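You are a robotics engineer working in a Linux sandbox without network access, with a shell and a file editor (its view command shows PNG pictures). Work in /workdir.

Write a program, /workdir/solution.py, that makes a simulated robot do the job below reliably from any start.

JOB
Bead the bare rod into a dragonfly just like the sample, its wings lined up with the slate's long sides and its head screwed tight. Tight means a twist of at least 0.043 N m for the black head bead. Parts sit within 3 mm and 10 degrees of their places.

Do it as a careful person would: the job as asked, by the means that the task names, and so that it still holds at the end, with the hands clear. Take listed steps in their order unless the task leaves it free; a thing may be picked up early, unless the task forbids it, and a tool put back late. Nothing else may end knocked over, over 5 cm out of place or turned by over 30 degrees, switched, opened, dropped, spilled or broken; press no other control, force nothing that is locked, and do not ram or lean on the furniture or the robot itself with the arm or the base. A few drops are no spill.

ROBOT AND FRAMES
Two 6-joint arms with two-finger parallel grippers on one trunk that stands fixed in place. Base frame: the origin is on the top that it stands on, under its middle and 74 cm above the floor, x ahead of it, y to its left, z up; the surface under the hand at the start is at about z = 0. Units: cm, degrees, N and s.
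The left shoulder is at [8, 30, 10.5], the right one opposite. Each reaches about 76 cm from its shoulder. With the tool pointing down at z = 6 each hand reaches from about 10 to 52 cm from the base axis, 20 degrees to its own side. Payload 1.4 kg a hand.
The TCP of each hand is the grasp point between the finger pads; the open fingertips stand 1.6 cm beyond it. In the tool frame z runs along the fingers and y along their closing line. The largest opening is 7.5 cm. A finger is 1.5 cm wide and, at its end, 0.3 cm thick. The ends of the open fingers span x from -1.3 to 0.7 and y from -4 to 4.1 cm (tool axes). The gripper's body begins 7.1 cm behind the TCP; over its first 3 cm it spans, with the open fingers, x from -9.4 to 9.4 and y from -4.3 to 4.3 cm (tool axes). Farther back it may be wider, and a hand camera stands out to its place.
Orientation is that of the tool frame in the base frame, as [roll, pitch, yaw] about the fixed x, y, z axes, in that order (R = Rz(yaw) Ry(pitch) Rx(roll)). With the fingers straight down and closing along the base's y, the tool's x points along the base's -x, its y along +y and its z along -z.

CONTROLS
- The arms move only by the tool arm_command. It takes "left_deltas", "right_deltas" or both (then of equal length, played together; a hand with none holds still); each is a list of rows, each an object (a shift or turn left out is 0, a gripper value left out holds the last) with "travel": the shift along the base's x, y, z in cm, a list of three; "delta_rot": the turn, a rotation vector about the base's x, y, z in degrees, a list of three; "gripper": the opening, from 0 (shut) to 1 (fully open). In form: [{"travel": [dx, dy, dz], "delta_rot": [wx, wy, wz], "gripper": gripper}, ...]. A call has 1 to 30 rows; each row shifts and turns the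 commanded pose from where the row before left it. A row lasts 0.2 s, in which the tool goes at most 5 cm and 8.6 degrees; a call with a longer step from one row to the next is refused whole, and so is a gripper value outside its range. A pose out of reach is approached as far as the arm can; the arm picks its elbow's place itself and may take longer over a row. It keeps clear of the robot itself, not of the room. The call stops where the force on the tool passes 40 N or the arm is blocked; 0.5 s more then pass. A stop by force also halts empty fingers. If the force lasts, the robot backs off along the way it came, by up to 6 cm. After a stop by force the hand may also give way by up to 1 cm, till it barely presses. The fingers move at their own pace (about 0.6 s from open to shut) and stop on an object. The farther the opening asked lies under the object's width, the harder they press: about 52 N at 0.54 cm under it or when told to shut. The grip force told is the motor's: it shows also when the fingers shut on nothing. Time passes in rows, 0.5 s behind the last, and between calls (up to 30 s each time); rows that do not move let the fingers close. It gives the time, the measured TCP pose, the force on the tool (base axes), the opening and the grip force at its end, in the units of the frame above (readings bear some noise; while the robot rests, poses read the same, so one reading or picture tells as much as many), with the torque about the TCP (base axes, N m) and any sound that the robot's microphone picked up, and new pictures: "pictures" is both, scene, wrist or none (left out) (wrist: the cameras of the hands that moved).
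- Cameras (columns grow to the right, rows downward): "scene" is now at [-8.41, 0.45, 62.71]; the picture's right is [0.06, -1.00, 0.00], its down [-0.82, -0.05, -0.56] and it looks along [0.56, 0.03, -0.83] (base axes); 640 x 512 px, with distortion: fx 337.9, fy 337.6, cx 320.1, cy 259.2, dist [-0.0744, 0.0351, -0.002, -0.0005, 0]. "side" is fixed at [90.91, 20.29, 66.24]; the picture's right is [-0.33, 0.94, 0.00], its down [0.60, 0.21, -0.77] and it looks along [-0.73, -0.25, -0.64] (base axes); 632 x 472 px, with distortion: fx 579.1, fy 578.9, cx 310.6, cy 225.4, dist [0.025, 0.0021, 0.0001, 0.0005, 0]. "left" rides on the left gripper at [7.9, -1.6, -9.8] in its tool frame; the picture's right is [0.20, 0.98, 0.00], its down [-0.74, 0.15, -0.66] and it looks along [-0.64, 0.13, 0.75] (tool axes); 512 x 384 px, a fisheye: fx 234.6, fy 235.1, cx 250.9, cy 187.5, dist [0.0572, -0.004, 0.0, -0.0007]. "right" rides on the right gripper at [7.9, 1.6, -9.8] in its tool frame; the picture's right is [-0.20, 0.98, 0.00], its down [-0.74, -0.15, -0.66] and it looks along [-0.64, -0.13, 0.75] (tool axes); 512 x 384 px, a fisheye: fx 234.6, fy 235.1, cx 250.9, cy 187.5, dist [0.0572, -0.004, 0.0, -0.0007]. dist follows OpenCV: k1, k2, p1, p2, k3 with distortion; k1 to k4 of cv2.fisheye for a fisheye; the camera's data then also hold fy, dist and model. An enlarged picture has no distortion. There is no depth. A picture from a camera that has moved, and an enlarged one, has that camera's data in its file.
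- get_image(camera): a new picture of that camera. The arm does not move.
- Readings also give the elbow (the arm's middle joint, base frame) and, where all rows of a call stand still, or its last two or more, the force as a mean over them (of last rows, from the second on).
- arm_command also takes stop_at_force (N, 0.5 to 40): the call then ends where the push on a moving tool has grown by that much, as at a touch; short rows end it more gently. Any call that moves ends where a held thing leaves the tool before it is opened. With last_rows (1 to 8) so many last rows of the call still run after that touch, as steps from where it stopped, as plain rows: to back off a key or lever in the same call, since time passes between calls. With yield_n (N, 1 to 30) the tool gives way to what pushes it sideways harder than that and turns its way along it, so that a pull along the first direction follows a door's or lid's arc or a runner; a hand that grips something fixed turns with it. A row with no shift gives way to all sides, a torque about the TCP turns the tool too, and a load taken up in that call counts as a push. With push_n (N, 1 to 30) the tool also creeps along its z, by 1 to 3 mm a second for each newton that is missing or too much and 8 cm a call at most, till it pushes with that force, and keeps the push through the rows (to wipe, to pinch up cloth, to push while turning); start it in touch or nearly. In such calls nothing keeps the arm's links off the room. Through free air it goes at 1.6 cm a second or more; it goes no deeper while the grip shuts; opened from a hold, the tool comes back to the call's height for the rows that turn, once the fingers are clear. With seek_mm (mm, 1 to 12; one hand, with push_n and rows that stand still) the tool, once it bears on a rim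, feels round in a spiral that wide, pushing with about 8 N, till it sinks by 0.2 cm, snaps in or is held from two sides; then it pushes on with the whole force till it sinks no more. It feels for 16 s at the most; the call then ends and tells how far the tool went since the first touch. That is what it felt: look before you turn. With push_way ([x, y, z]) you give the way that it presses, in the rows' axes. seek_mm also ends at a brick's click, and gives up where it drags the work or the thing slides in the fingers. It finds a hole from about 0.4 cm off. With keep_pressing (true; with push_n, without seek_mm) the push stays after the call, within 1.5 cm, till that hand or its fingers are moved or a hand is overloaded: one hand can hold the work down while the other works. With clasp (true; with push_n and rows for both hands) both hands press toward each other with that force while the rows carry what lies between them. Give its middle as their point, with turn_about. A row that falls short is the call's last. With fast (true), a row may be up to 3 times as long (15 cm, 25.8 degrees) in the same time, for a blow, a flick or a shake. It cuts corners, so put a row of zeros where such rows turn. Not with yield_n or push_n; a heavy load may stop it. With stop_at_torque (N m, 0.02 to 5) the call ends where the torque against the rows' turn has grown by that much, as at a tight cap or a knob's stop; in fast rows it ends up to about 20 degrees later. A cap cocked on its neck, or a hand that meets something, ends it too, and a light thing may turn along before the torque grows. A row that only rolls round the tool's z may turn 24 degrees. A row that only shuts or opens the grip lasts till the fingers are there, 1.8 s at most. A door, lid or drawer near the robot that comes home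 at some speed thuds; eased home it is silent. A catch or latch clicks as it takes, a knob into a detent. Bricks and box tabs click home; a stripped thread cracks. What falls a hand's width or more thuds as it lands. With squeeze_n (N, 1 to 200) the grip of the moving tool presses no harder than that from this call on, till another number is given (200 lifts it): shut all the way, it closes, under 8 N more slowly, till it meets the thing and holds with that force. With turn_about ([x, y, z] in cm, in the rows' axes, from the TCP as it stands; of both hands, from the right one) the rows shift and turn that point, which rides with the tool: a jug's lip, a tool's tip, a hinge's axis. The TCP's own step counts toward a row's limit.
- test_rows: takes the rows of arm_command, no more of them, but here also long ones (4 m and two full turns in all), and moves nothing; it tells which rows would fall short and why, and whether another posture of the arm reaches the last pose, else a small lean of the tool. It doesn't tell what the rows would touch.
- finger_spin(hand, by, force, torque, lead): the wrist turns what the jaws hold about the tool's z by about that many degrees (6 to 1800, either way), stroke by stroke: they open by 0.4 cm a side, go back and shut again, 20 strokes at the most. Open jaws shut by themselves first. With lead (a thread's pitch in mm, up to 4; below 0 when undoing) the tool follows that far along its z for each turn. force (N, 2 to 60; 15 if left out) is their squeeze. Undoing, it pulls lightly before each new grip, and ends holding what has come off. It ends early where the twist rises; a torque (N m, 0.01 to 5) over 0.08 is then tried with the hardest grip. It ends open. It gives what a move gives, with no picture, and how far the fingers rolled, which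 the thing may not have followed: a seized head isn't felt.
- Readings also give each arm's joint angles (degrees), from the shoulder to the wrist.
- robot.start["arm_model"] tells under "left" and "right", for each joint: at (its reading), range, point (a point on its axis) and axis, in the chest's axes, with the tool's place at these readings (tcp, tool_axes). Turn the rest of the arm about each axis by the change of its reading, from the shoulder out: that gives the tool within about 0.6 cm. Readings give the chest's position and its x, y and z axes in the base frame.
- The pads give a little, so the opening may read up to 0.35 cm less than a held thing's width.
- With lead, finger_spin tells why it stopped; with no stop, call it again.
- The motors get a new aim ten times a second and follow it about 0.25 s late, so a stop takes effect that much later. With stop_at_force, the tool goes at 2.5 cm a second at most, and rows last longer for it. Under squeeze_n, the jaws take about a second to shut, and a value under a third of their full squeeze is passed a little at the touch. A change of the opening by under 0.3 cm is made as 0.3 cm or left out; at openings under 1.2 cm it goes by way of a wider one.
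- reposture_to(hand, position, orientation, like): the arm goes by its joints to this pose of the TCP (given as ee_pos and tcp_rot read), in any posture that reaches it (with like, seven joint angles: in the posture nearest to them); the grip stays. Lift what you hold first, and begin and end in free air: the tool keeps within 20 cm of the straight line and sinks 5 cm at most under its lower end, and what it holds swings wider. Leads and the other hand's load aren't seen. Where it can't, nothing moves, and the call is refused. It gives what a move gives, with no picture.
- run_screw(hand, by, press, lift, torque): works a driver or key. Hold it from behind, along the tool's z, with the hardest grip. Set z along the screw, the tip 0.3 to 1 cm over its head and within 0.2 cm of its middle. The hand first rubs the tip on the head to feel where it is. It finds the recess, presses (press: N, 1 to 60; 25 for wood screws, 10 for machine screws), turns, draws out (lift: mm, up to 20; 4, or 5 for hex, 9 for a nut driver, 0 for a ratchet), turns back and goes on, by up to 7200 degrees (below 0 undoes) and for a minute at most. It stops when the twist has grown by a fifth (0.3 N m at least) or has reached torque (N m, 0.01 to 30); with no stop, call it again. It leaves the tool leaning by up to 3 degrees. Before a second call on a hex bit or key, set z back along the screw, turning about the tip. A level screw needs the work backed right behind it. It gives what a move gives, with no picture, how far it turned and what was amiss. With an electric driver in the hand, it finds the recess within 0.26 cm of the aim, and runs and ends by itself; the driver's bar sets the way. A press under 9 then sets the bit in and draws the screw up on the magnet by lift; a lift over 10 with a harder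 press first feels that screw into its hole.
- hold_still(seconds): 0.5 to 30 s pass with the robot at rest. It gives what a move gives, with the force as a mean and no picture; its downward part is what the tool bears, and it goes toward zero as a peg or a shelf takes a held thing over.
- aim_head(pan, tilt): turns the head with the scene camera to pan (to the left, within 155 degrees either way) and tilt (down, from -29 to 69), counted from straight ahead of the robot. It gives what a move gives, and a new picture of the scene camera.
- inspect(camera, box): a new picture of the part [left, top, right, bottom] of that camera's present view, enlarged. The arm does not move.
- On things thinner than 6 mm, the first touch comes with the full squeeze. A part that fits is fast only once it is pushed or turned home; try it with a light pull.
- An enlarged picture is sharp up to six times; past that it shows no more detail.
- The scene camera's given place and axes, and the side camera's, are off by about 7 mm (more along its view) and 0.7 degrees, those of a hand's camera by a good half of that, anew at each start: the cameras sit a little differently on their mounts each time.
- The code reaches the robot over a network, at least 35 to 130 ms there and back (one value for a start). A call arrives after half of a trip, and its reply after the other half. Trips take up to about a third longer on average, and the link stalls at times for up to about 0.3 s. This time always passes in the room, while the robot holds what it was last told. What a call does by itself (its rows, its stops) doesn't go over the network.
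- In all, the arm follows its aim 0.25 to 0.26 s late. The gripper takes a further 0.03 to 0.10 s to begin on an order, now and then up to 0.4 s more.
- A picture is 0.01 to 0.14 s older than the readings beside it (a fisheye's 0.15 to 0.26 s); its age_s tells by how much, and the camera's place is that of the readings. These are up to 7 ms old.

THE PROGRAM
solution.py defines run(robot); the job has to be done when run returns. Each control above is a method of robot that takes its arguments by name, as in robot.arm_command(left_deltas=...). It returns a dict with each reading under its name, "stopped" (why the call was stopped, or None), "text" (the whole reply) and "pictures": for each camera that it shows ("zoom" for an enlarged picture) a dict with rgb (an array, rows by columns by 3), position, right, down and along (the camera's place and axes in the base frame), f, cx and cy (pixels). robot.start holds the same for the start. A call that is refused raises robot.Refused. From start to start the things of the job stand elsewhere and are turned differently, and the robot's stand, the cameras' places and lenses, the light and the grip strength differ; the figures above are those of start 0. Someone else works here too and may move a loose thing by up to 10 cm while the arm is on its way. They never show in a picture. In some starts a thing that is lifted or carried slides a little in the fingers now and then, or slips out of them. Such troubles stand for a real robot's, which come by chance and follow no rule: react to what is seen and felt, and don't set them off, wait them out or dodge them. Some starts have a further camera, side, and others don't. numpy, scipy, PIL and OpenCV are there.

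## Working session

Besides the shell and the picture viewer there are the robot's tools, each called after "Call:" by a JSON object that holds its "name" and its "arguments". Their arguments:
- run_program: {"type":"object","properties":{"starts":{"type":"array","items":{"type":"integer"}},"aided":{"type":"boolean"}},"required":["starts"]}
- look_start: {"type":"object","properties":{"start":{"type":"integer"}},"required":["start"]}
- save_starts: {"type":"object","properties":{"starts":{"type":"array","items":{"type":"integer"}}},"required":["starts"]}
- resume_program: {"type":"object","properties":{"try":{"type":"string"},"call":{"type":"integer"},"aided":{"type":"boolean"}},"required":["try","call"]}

Start 0 reads:
time_s: 0.0
left_ee_pos: [39.74, 29.42, 11.45]
left_tcp_rot: [-179.4, -0.7, -179.8]
left_wrist_force: [0.5, -0.9, -0.5]
left_wrist_torque: [0.01, -0.03, -0.05]
left_width: 7.5
left_gripper_force: 0.0
left_joint angles: [0.6, 25.2, 0.0, 76.2, 79.3, 89.4, 0.8]
left_elbow: [19.18, 29.9, 34.39]
right_ee_pos: [39.81, -29.45, 12.21]
right_tcp_rot: [179.3, -1.2, 179.6]
right_wrist_force: [-0.8, 0.5, 0.2]
right_wrist_torque: [0.03, 0.02, 0.01]
right_width: 7.5
right_gripper_force: 0.1
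right_joint angles: [0.5, 25.9, 0.0, 73.5, 81.7, 89.3, 0.9]
right_elbow: [19.62, -29.9, 34.21]
chest position: [-0.01, 0.0, 10.5]
chest axes: [[1.0, 0.0, 0.0], [0.0, 1.0, 0.0], [0.0, 0.0, 1.0]]
head pan, tilt: [3.4, 55.7]
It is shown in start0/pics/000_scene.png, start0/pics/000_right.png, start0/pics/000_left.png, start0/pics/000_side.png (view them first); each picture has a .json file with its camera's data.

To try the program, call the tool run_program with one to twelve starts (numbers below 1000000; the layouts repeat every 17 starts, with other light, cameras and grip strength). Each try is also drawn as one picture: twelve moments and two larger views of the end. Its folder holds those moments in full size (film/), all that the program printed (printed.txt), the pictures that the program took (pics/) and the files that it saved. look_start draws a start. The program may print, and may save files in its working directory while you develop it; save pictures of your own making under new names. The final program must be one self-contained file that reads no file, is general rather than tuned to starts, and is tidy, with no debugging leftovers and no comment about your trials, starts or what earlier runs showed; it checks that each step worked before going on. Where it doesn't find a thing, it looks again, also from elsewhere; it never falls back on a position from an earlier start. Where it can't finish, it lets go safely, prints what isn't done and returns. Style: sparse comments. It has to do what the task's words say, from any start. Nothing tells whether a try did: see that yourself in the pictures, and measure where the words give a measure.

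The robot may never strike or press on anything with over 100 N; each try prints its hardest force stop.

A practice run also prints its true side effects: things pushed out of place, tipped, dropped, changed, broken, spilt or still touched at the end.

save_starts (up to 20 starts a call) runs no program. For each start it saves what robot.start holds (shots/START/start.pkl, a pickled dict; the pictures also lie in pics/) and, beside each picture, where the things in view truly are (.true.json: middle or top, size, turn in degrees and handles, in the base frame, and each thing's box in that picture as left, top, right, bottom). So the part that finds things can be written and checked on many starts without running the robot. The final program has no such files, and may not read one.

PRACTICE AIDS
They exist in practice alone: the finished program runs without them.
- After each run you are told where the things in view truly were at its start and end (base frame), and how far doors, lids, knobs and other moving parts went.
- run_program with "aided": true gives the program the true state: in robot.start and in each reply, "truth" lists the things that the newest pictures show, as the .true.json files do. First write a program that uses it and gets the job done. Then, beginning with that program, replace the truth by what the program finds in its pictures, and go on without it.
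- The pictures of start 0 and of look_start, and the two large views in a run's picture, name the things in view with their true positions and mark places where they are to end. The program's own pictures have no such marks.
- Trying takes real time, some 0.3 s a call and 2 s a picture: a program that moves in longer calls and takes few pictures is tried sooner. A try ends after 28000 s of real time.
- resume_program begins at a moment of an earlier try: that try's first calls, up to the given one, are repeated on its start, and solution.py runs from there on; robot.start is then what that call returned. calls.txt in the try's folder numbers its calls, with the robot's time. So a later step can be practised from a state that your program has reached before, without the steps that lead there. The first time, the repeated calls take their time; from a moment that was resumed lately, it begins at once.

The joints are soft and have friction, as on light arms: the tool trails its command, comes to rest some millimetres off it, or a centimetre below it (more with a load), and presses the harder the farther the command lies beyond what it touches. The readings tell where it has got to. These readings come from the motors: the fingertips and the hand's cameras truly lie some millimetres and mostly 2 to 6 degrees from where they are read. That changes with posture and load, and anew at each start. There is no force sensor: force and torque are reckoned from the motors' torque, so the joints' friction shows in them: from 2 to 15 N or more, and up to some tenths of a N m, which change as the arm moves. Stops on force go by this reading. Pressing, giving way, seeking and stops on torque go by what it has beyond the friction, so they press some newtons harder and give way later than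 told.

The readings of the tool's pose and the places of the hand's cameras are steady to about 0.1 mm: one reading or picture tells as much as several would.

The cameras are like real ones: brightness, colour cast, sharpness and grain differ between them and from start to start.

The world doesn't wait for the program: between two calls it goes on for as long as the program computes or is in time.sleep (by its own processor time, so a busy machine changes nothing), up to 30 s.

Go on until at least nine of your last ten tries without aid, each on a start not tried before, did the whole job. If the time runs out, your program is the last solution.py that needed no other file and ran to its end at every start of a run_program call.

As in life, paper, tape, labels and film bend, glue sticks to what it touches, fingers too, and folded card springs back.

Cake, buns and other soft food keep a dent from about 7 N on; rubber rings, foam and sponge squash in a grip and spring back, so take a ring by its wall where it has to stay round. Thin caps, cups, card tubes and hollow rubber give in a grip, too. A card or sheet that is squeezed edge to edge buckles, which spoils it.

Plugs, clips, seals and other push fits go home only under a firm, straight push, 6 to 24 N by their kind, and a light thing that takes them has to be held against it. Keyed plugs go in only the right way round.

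```bash
cd /workdir; ls -laR . | head -50; cat start0/pics/*.json; nproc; free -g; python3 -c "import cv2, scipy, numpy; print(cv2.__version__, scipy.__version__, numpy.__version__)"
```

```text
.:
total 16
drwxr-xr-x  4 agent agent 4096 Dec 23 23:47 .
drwxr-xr-x 22 root  root  4096 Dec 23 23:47 ..
drwxr-xr-x  2 agent agent 4096 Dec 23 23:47 pics
drwxr-xr-x  3 agent agent 4096 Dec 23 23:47 start0

./pics:
total 8
drwxr-xr-x 2 agent agent 4096 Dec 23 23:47 .
drwxr-xr-x 4 agent agent 4096 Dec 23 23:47 ..

./start0:
total 12
drwxr-xr-x 3 agent agent 4096 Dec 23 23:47 .
drwxr-xr-x 4 agent agent 4096 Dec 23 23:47 ..
drwxr-xr-x 2 agent agent 4096 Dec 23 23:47 pics

./start0/pics:
total 1560
drwxr-xr-x 2 agent agent   4096 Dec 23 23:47 .
drwxr-xr-x 3 agent agent   4096 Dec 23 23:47 ..
-rw-r--r-- 1 agent agent    267 Jan  1  1970 000_left.json
-rw-r--r-- 1 agent agent 290323 Jan  1  1970 000_left.png
-rw-r--r-- 1 agent agent    269 Jan  1  1970 000_right.json
-rw-r--r-- 1 agent agent 279999 Jan  1  1970 000_right.png
-rw-r--r-- 1 agent agent    273 Jan  1  1970 000_scene.json
-rw-r--r-- 1 agent agent 505040 Jan  1  1970 000_scene.png
-rw-r--r-- 1 agent agent    268 Jan  1  1970 000_side.json
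-rw-r--r-- 1 agent agent 490309 Jan  1  1970 000_side.png
{"position": [32.03, 27.81, 21.42], "right": [-0.2052, 0.9787, -0.0086], "down": [0.746, 0.1621, 0.646], "along": [0.6336, 0.1262, -0.7633], "f": 234.6, "cx": 250.9, "cy": 187.5, "fy": 235.1, "dist": [0.0572, -0.004, 0.0, -0.0007], "model": "fisheye", "age_s": 0.195}{"position": [32.16, -27.92, 22.18], "right": [0.2107, 0.9775, 0.0081], "down": [0.7502, -0.167, 0.6398], "along": [0.6267, -0.1286, -0.7686], "f": 234.6, "cx": 250.9, "cy": 187.5, "fy": 235.1, "dist": [0.0572, -0.004, 0.0, -0.0007], "model": "fisheye", "age_s": 0.177}{"position": [-8.41, 0.45, 62.71], "right": [0.0595, -0.9982, 0.0], "down": [-0.8243, -0.0491, -0.5641], "along": [0.5631, 0.0335, -0.8257], "f": 337.9, "cx": 320.1, "cy": 259.2, "fy": 337.6, "dist": [-0.0744, 0.0351, -0.002, -0.0005, 0], "model": "radial", "age_s": 0.045}{"position": [90.91, 20.29, 66.24], "right": [-0.3296, 0.9441, 0.0], "down": [0.6015, 0.21, -0.7708], "along": [-0.7277, -0.254, -0.6371], "f": 579.1, "cx": 310.6, "cy": 225.4, "fy": 578.9, "dist": [0.025, 0.0021, 0.0001, 0.0005, 0], "model": "radial", "age_s": 0.037}2
               total        used        free      shared  buff/cache   available
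Mem:               3           0           3           0           0           3
Swap:              0           0           0
4.12.0 1.16.1 2.3.5
```

View /workdir/start0/pics/000_scene.png

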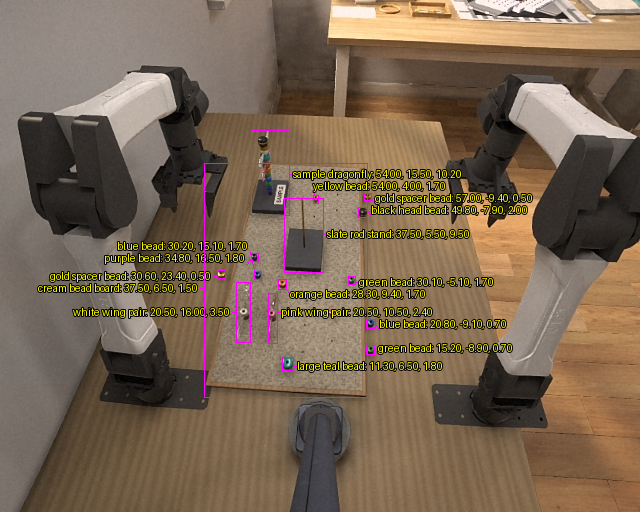

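View /workdir/start0/pics/000_right.png

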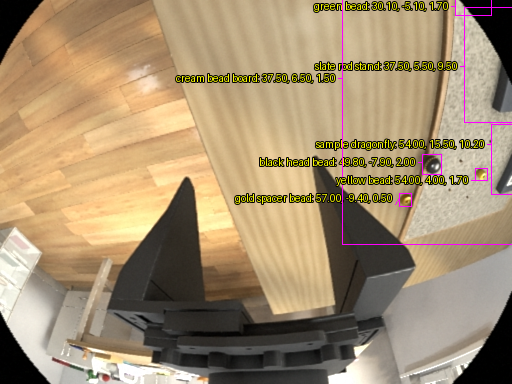

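View /workdir/start0/pics/000_left.png

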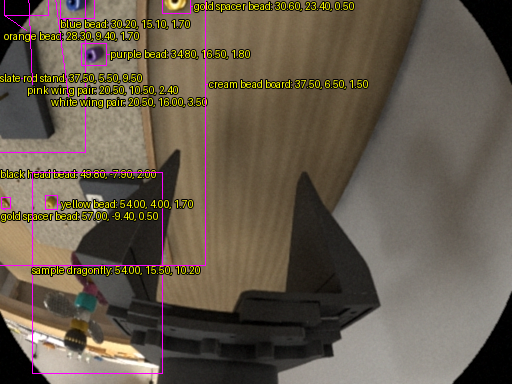

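View /workdir/start0/pics/000_side.png

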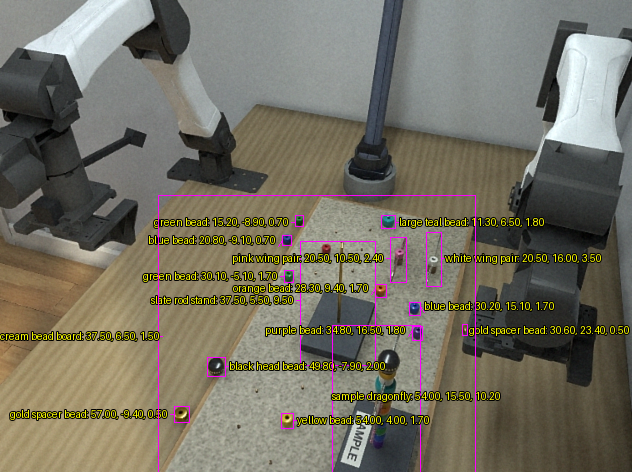

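Call:
{"name": "save_starts", "arguments": {"starts": [0,1,2,3,4,5,6,7,8,9,10,11,12,13,14,15,16]}}

```text
shots/0: start.pkl, pics/000_scene.true.json, pics/000_right.true.json, pics/000_left.true.json, pics/000_side.true.json
shots/1: start.pkl, pics/000_scene.true.json, pics/000_right.true.json, pics/000_left.true.json, pics/000_side.true.json
shots/2: start.pkl, pics/000_scene.true.json, pics/000_right.true.json, pics/000_left.true.json, pics/000_side.true.json
shots/3: start.pkl, pics/000_scene.true.json, pics/000_right.true.json, pics/000_left.true.json, pics/000_side.true.json
shots/4: start.pkl, pics/000_scene.true.json, pics/000_right.true.json, pics/000_left.true.json, pics/000_side.true.json
shots/5: start.pkl, pics/000_scene.true.json, pics/000_right.true.json, pics/000_left.true.json, pics/000_side.true.json
shots/6: start.pkl, pics/000_scene.true.json, pics/000_right.true.json, pics/000_left.true.json, pics/000_side.true.json
shots/7: start.pkl, pics/000_scene.true.json, pics/000_right.true.json, pics/000_left.true.json, pics/000_side.true.json
shots/8: start.pkl, pics/000_scene.true.json, pics/000_right.true.json, pics/000_left.true.json, pics/000_side.true.json
shots/9: start.pkl, pics/000_scene.true.json, pics/000_right.true.json, pics/000_left.true.json, pics/000_side.true.json
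shots/10: start.pkl, pics/000_scene.true.json, pics/000_right.true.json, pics/000_left.true.json, pics/000_side.true.json
shots/11: start.pkl, pics/000_scene.true.json, pics/000_right.true.json, pics/000_left.true.json, pics/000_side.true.json
shots/12: start.pkl, pics/000_scene.true.json, pics/000_right.true.json, pics/000_left.true.json, pics/000_side.true.json
shots/13: start.pkl, pics/000_scene.true.json, pics/000_right.true.json, pics/000_left.true.json, pics/000_side.true.json
shots/14: start.pkl, pics/000_scene.true.json, pics/000_right.true.json, pics/000_left.true.json, pics/000_side.true.json
shots/15: start.pkl, pics/000_scene.true.json, pics/000_right.true.json, pics/000_left.true.json, pics/000_side.true.json
shots/16: start.pkl, pics/000_scene.true.json, pics/000_right.true.json, pics/000_left.true.json, pics/000_side.true.json
```

```bash
cd /workdir; ls -la shots/0 shots/0/pics; cat shots/0/pics/000_scene.true.json; echo; python3 -c "
import pickle,numpy as np
d=pickle.load(open('shots/0/start.pkl','rb'))
for k,v in d.items():
    if k=='pictures':
        for c,p in v.items(): print(c,{a:(b.shape if hasattr(b,'shape') else b) for a,b in p.items()})
    else: print(k,':',v)
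"
```

```text
shots/0:
total 3004
drwxr-xr-x  3 agent agent    4096 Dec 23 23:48 .
drwxr-xr-x 19 agent agent    4096 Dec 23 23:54 ..
drwxr-xr-x  2 agent agent    4096 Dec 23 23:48 pics
-rw-r--r--  1 agent agent 3063097 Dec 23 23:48 start.pkl

shots/0/pics:
total 1568
drwxr-xr-x 2 agent agent   4096 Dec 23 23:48 .
drwxr-xr-x 3 agent agent   4096 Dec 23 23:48 ..
-rw-r--r-- 1 agent agent    267 Jan  1  1970 000_left.json
-rw-r--r-- 1 agent agent 286201 Jan  1  1970 000_left.png
-rw-r--r-- 1 agent agent   2458 Jan  1  1970 000_left.true.json
-rw-r--r-- 1 agent agent    269 Jan  1  1970 000_right.json
-rw-r--r-- 1 agent agent 276101 Jan  1  1970 000_right.png
-rw-r--r-- 1 agent agent   2334 Jan  1  1970 000_right.true.json
-rw-r--r-- 1 agent agent    273 Jan  1  1970 000_scene.json
-rw-r--r-- 1 agent agent 505786 Jan  1  1970 000_scene.png
-rw-r--r-- 1 agent agent   2598 Jan  1  1970 000_scene.true.json
-rw-r--r-- 1 agent agent    268 Jan  1  1970 000_side.json
-rw-r--r-- 1 agent agent 490817 Jan  1  1970 000_side.png
-rw-r--r-- 1 agent agent   2598 Jan  1  1970 000_side.true.json
{"time_s": 0.0, "things": [{"name": "slate rod stand", "centre": [37.5, 5.5, 9.5], "size": [11.0, 8.0, 17.0], "yaw": 0.0, "tilt": 0, "foot_top_z": [1.0, 18.0], "box": [284, 198, 323, 272]}, {"name": "purple bead", "centre": [34.8, 16.5, 1.8], "size": [1.3, 1.3, 1.6], "yaw": -140.0, "tilt": 0, "foot_top_z": [1.0, 2.6], "box": [251, 253, 258, 261]}, {"name": "blue bead", "centre": [30.2, 15.1, 1.7], "size": [1.5, 1.5, 1.4], "yaw": 86.0, "tilt": 0, "foot_top_z": [1.0, 2.4], "box": [254, 271, 261, 279]}, {"name": "green bead", "centre": [15.2, -8.9, 0.7], "size": [1.5, 1.5, 1.4], "yaw": 28.0, "tilt": 0, "foot_top_z": [0.0, 1.4], "box": [366, 345, 374, 354]}, {"name": "blue bead", "centre": [20.8, -9.1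, 0.7], "size": [1.5, 1.5, 1.4], "yaw": -78.0, "tilt": 0, "foot_top_z": [0.0, 1.4], "box": [366, 319, 375, 328]}, {"name": "green bead", "centre": [30.1, -5.1, 1.7], "size": [1.5, 1.5, 1.4], "yaw": 141.0, "tilt": 0, "foot_top_z": [1.0, 2.4], "box": [348, 276, 355, 284]}, {"name": "orange bead", "centre": [28.3, 9.4, 1.7], "size": [1.7, 1.7, 1.4], "yaw": -74.0, "tilt": 0, "foot_top_z": [1.0, 2.4], "box": [278, 279, 286, 289]}, {"name": "gold spacer bead", "centre": [30.6, 23.4, 0.5], "size": [1.8, 1.8, 1.0], "yaw": 61.0, "tilt": 180, "foot_top_z": [0.0, 1.0], "box": [217, 270, 225, 278]}, {"name": "pink wing pair", "centre": [20.5, 10.5, 2.4], "size": [10.8, 1.5, 2.3], "yaw": 0.0, "tilt": 0, "foot_top_z": [1.3, 3.6], "box": [268, 293, 277, 343]}, {"name": "large teal bead", "centre": [11.3, 6.5, 1.8], "size": [2.2, 2.2, 1.6], "yaw": 95.0, "tilt": 0, "foot_top_z": [1.0, 2.6], "box": [282, 357, 293, 370]}, {"name": "white wing pair", "centre": [20.5, 16.0, 3.5], "size": [12.9, 1.5, 2.2], "yaw": 0.0, "tilt": 0, "foot_top_z": [2.4, 4.6], "box": [236, 282, 250, 342]}, {"name": "gold spacer bead", "centre": [57.0, -9.4, 0.5], "size": [1.8, 1.8, 1.0], "yaw": -136.0, "tilt": 0, "foot_top_z": [0.0, 1.0], "box": [364, 193, 371, 200]}, {"name": "black head bead", "centre": [49.8, -7.9, 2.0], "size": [2.2, 2.1, 2.0], "yaw": 129.0, "tilt": 0, "foot_top_z": [1.0, 3.0], "box": [358, 207, 367, 217]}, {"name": "sample dragonfly", "centre": [54.0, 15.5, 10.2], "size": [12.9, 8.0, 18.4], "yaw": 0.0, "tilt": 0, "foot_top_z": [1.0, 19.4], "box": [251, 130, 289, 215]}, {"name": "cream bead board", "centre": [37.5, 6.5, 1.5], "size": [62.0, 29.0, 2.9], "yaw": 0.0, "tilt": 0, "foot_top_z": [0.0, 2.9], "box": [204, 163, 367, 397]}, {"name": "yellow bead", "centre": [54.0, 4.0, 1.7], "size": [1.5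, 1.5, 1.4], "yaw": 0.0, "tilt": 0, "foot_top_z": [1.0, 2.4], "box": [313, 195, 318, 203]}]}
stopped : None
text : time_s: 0.0
left_ee_pos: [39.74, 29.42, 11.45]
left_tcp_rot: [-179.4, -0.7, -179.8]
left_wrist_force: [0.5, -0.9, -0.5]
left_wrist_torque: [0.01, -0.03, -0.05]
left_width: 7.5
left_gripper_force: 0.0
left_joint angles: [0.6, 25.2, 0.0, 76.2, 79.3, 89.4, 0.8]
left_elbow: [19.18, 29.9, 34.39]
right_ee_pos: [39.81, -29.45, 12.21]
right_tcp_rot: [179.3, -1.2, 179.6]
right_wrist_force: [-0.8, 0.5, 0.2]
right_wrist_torque: [0.03, 0.02, 0.01]
right_width: 7.5
right_gripper_force: 0.1
right_joint angles: [0.5, 25.9, 0.0, 73.5, 81.7, 89.3, 0.9]
right_elbow: [19.62, -29.9, 34.21]
chest position: [-0.01, 0.0, 10.5]
chest axes: [[1.0, 0.0, 0.0], [0.0, 1.0, 0.0], [0.0, 0.0, 1.0]]
head pan, tilt: [3.4, 55.7]
time_s : 0.0
left_ee_pos : [39.74, 29.42, 11.45]
left_tcp_rot : [-179.4, -0.7, -179.8]
left_wrist_force : [0.5, -0.9, -0.5]
left_wrist_torque : [0.01, -0.03, -0.05]
left_width : 7.5
left_gripper_force : 0.0
left_joint angles : [0.6, 25.2, 0.0, 76.2, 79.3, 89.4, 0.8]
left_elbow : [19.18, 29.9, 34.39]
right_ee_pos : [39.81, -29.45, 12.21]
right_tcp_rot : [179.3, -1.2, 179.6]
right_wrist_force : [-0.8, 0.5, 0.2]
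right_wrist_torque : [0.03, 0.02, 0.01]
right_width : 7.5
right_gripper_force : 0.1
right_joint angles : [0.5, 25.9, 0.0, 73.5, 81.7, 89.3, 0.9]
right_elbow : [19.62, -29.9, 34.21]
chest position : [-0.01, 0.0, 10.5]
chest axes : [[1.0, 0.0, 0.0], [0.0, 1.0, 0.0], [0.0, 0.0, 1.0]]
head pan, tilt : [3.4, 55.7]
scene {'position': (3,), 'right': (3,), 'down': (3,), 'along': (3,), 'f': 337.9, 'cx': 320.1, 'cy': 259.2, 'fy': 337.6, 'dist': (5,), 'model': 'radial', 'age_s': 0.045, 'rgb': (512, 640, 3)}
right {'position': (3,), 'right': (3,), 'down': (3,), 'along': (3,), 'f': 234.6, 'cx': 250.9, 'cy': 187.5, 'fy': 235.1, 'dist': (4,), 'model': 'fisheye', 'age_s': 0.177, 'rgb': (384, 512, 3)}
left {'position': (3,), 'right': (3,), 'down': (3,), 'along': (3,), 'f': 234.6, 'cx': 250.9, 'cy': 187.5, 'fy': 235.1, 'dist': (4,), 'model': 'fisheye', 'age_s': 0.195, 'rgb': (384, 512, 3)}
side {'position': (3,), 'right': (3,), 'down': (3,), 'along': (3,), 'f': 579.1, 'cx': 310.6, 'cy': 225.4, 'fy': 578.9, 'dist': (5,), 'model': 'radial', 'age_s': 0.037, 'rgb': (472, 632, 3)}
arm_model : {'left': {'at': [0.58, 25.2, 0.0, 76.19, 79.32, 89.35, 0.76], 'range': [[-148.0, 173.0], [-88.0, 118.0], [0.0, 0.0], [2.0, 175.0], [-88.0, 88.0], [2.0, 178.0], [-118.0, 118.0]], 'point': [[6.0, 30.0, -4.09], [8.0, 29.98, 0.0], [8.0, 29.98, 0.0], [19.24, 29.86, 23.89], [44.44, 29.61, 24.94], [48.3, 29.57, 17.49], [44.31, 29.57, 14.01]], 'axis': [[0.0, 0.0, -1.0], [0.0102, 0.9999, 0.0], [0.0, 0.0, 0.0], [0.0102, 0.9999, 0.0], [0.0102, 0.9999, 0.0], [0.9999, -0.0102, -0.0124], [0.0125, 0.0112, 0.9999]], 'slides': [False, False, False, False, False, False, False], 'tcp': [39.74, 29.41, 0.96], 'tool_axes': [[-0.9999, -0.0031, 0.0125], [-0.0032, 0.9999, -0.0112], [-0.0125, -0.0112, -0.9999]]}, 'right': {'at': [0.46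, 25.95, 0.0, 73.47, 81.75, 89.3, 0.87], 'range': [[-148.0, 173.0], [-88.0, 118.0], [0.0, 0.0], [2.0, 175.0], [-88.0, 88.0], [2.0, 178.0], [-118.0, 118.0]], 'point': [[6.0, -30.0, -4.09], [8.0, -29.98, 0.0], [8.0, -29.98, 0.0], [19.55, -29.89, 23.74], [44.7, -29.69, 25.65], [48.5, -29.66, 18.17], [44.48, -29.65, 14.73]], 'axis': [[0.0, 0.0, 1.0], [-0.008, 1.0, 0.0], [0.0, 0.0, 0.0], [-0.008, 1.0, 0.0], [-0.008, 1.0, 0.0], [-0.9998, -0.008, 0.0203], [-0.0204, 0.0121, -0.9997]], 'slides': [False, False, False, False, False, False, False], 'tcp': [39.81, -29.46, 1.72], 'tool_axes': [[-0.9998, 0.0072, 0.0205], [0.0074, 0.9999, 0.0119], [-0.0204, 0.0121, -0.9997]]}}
```

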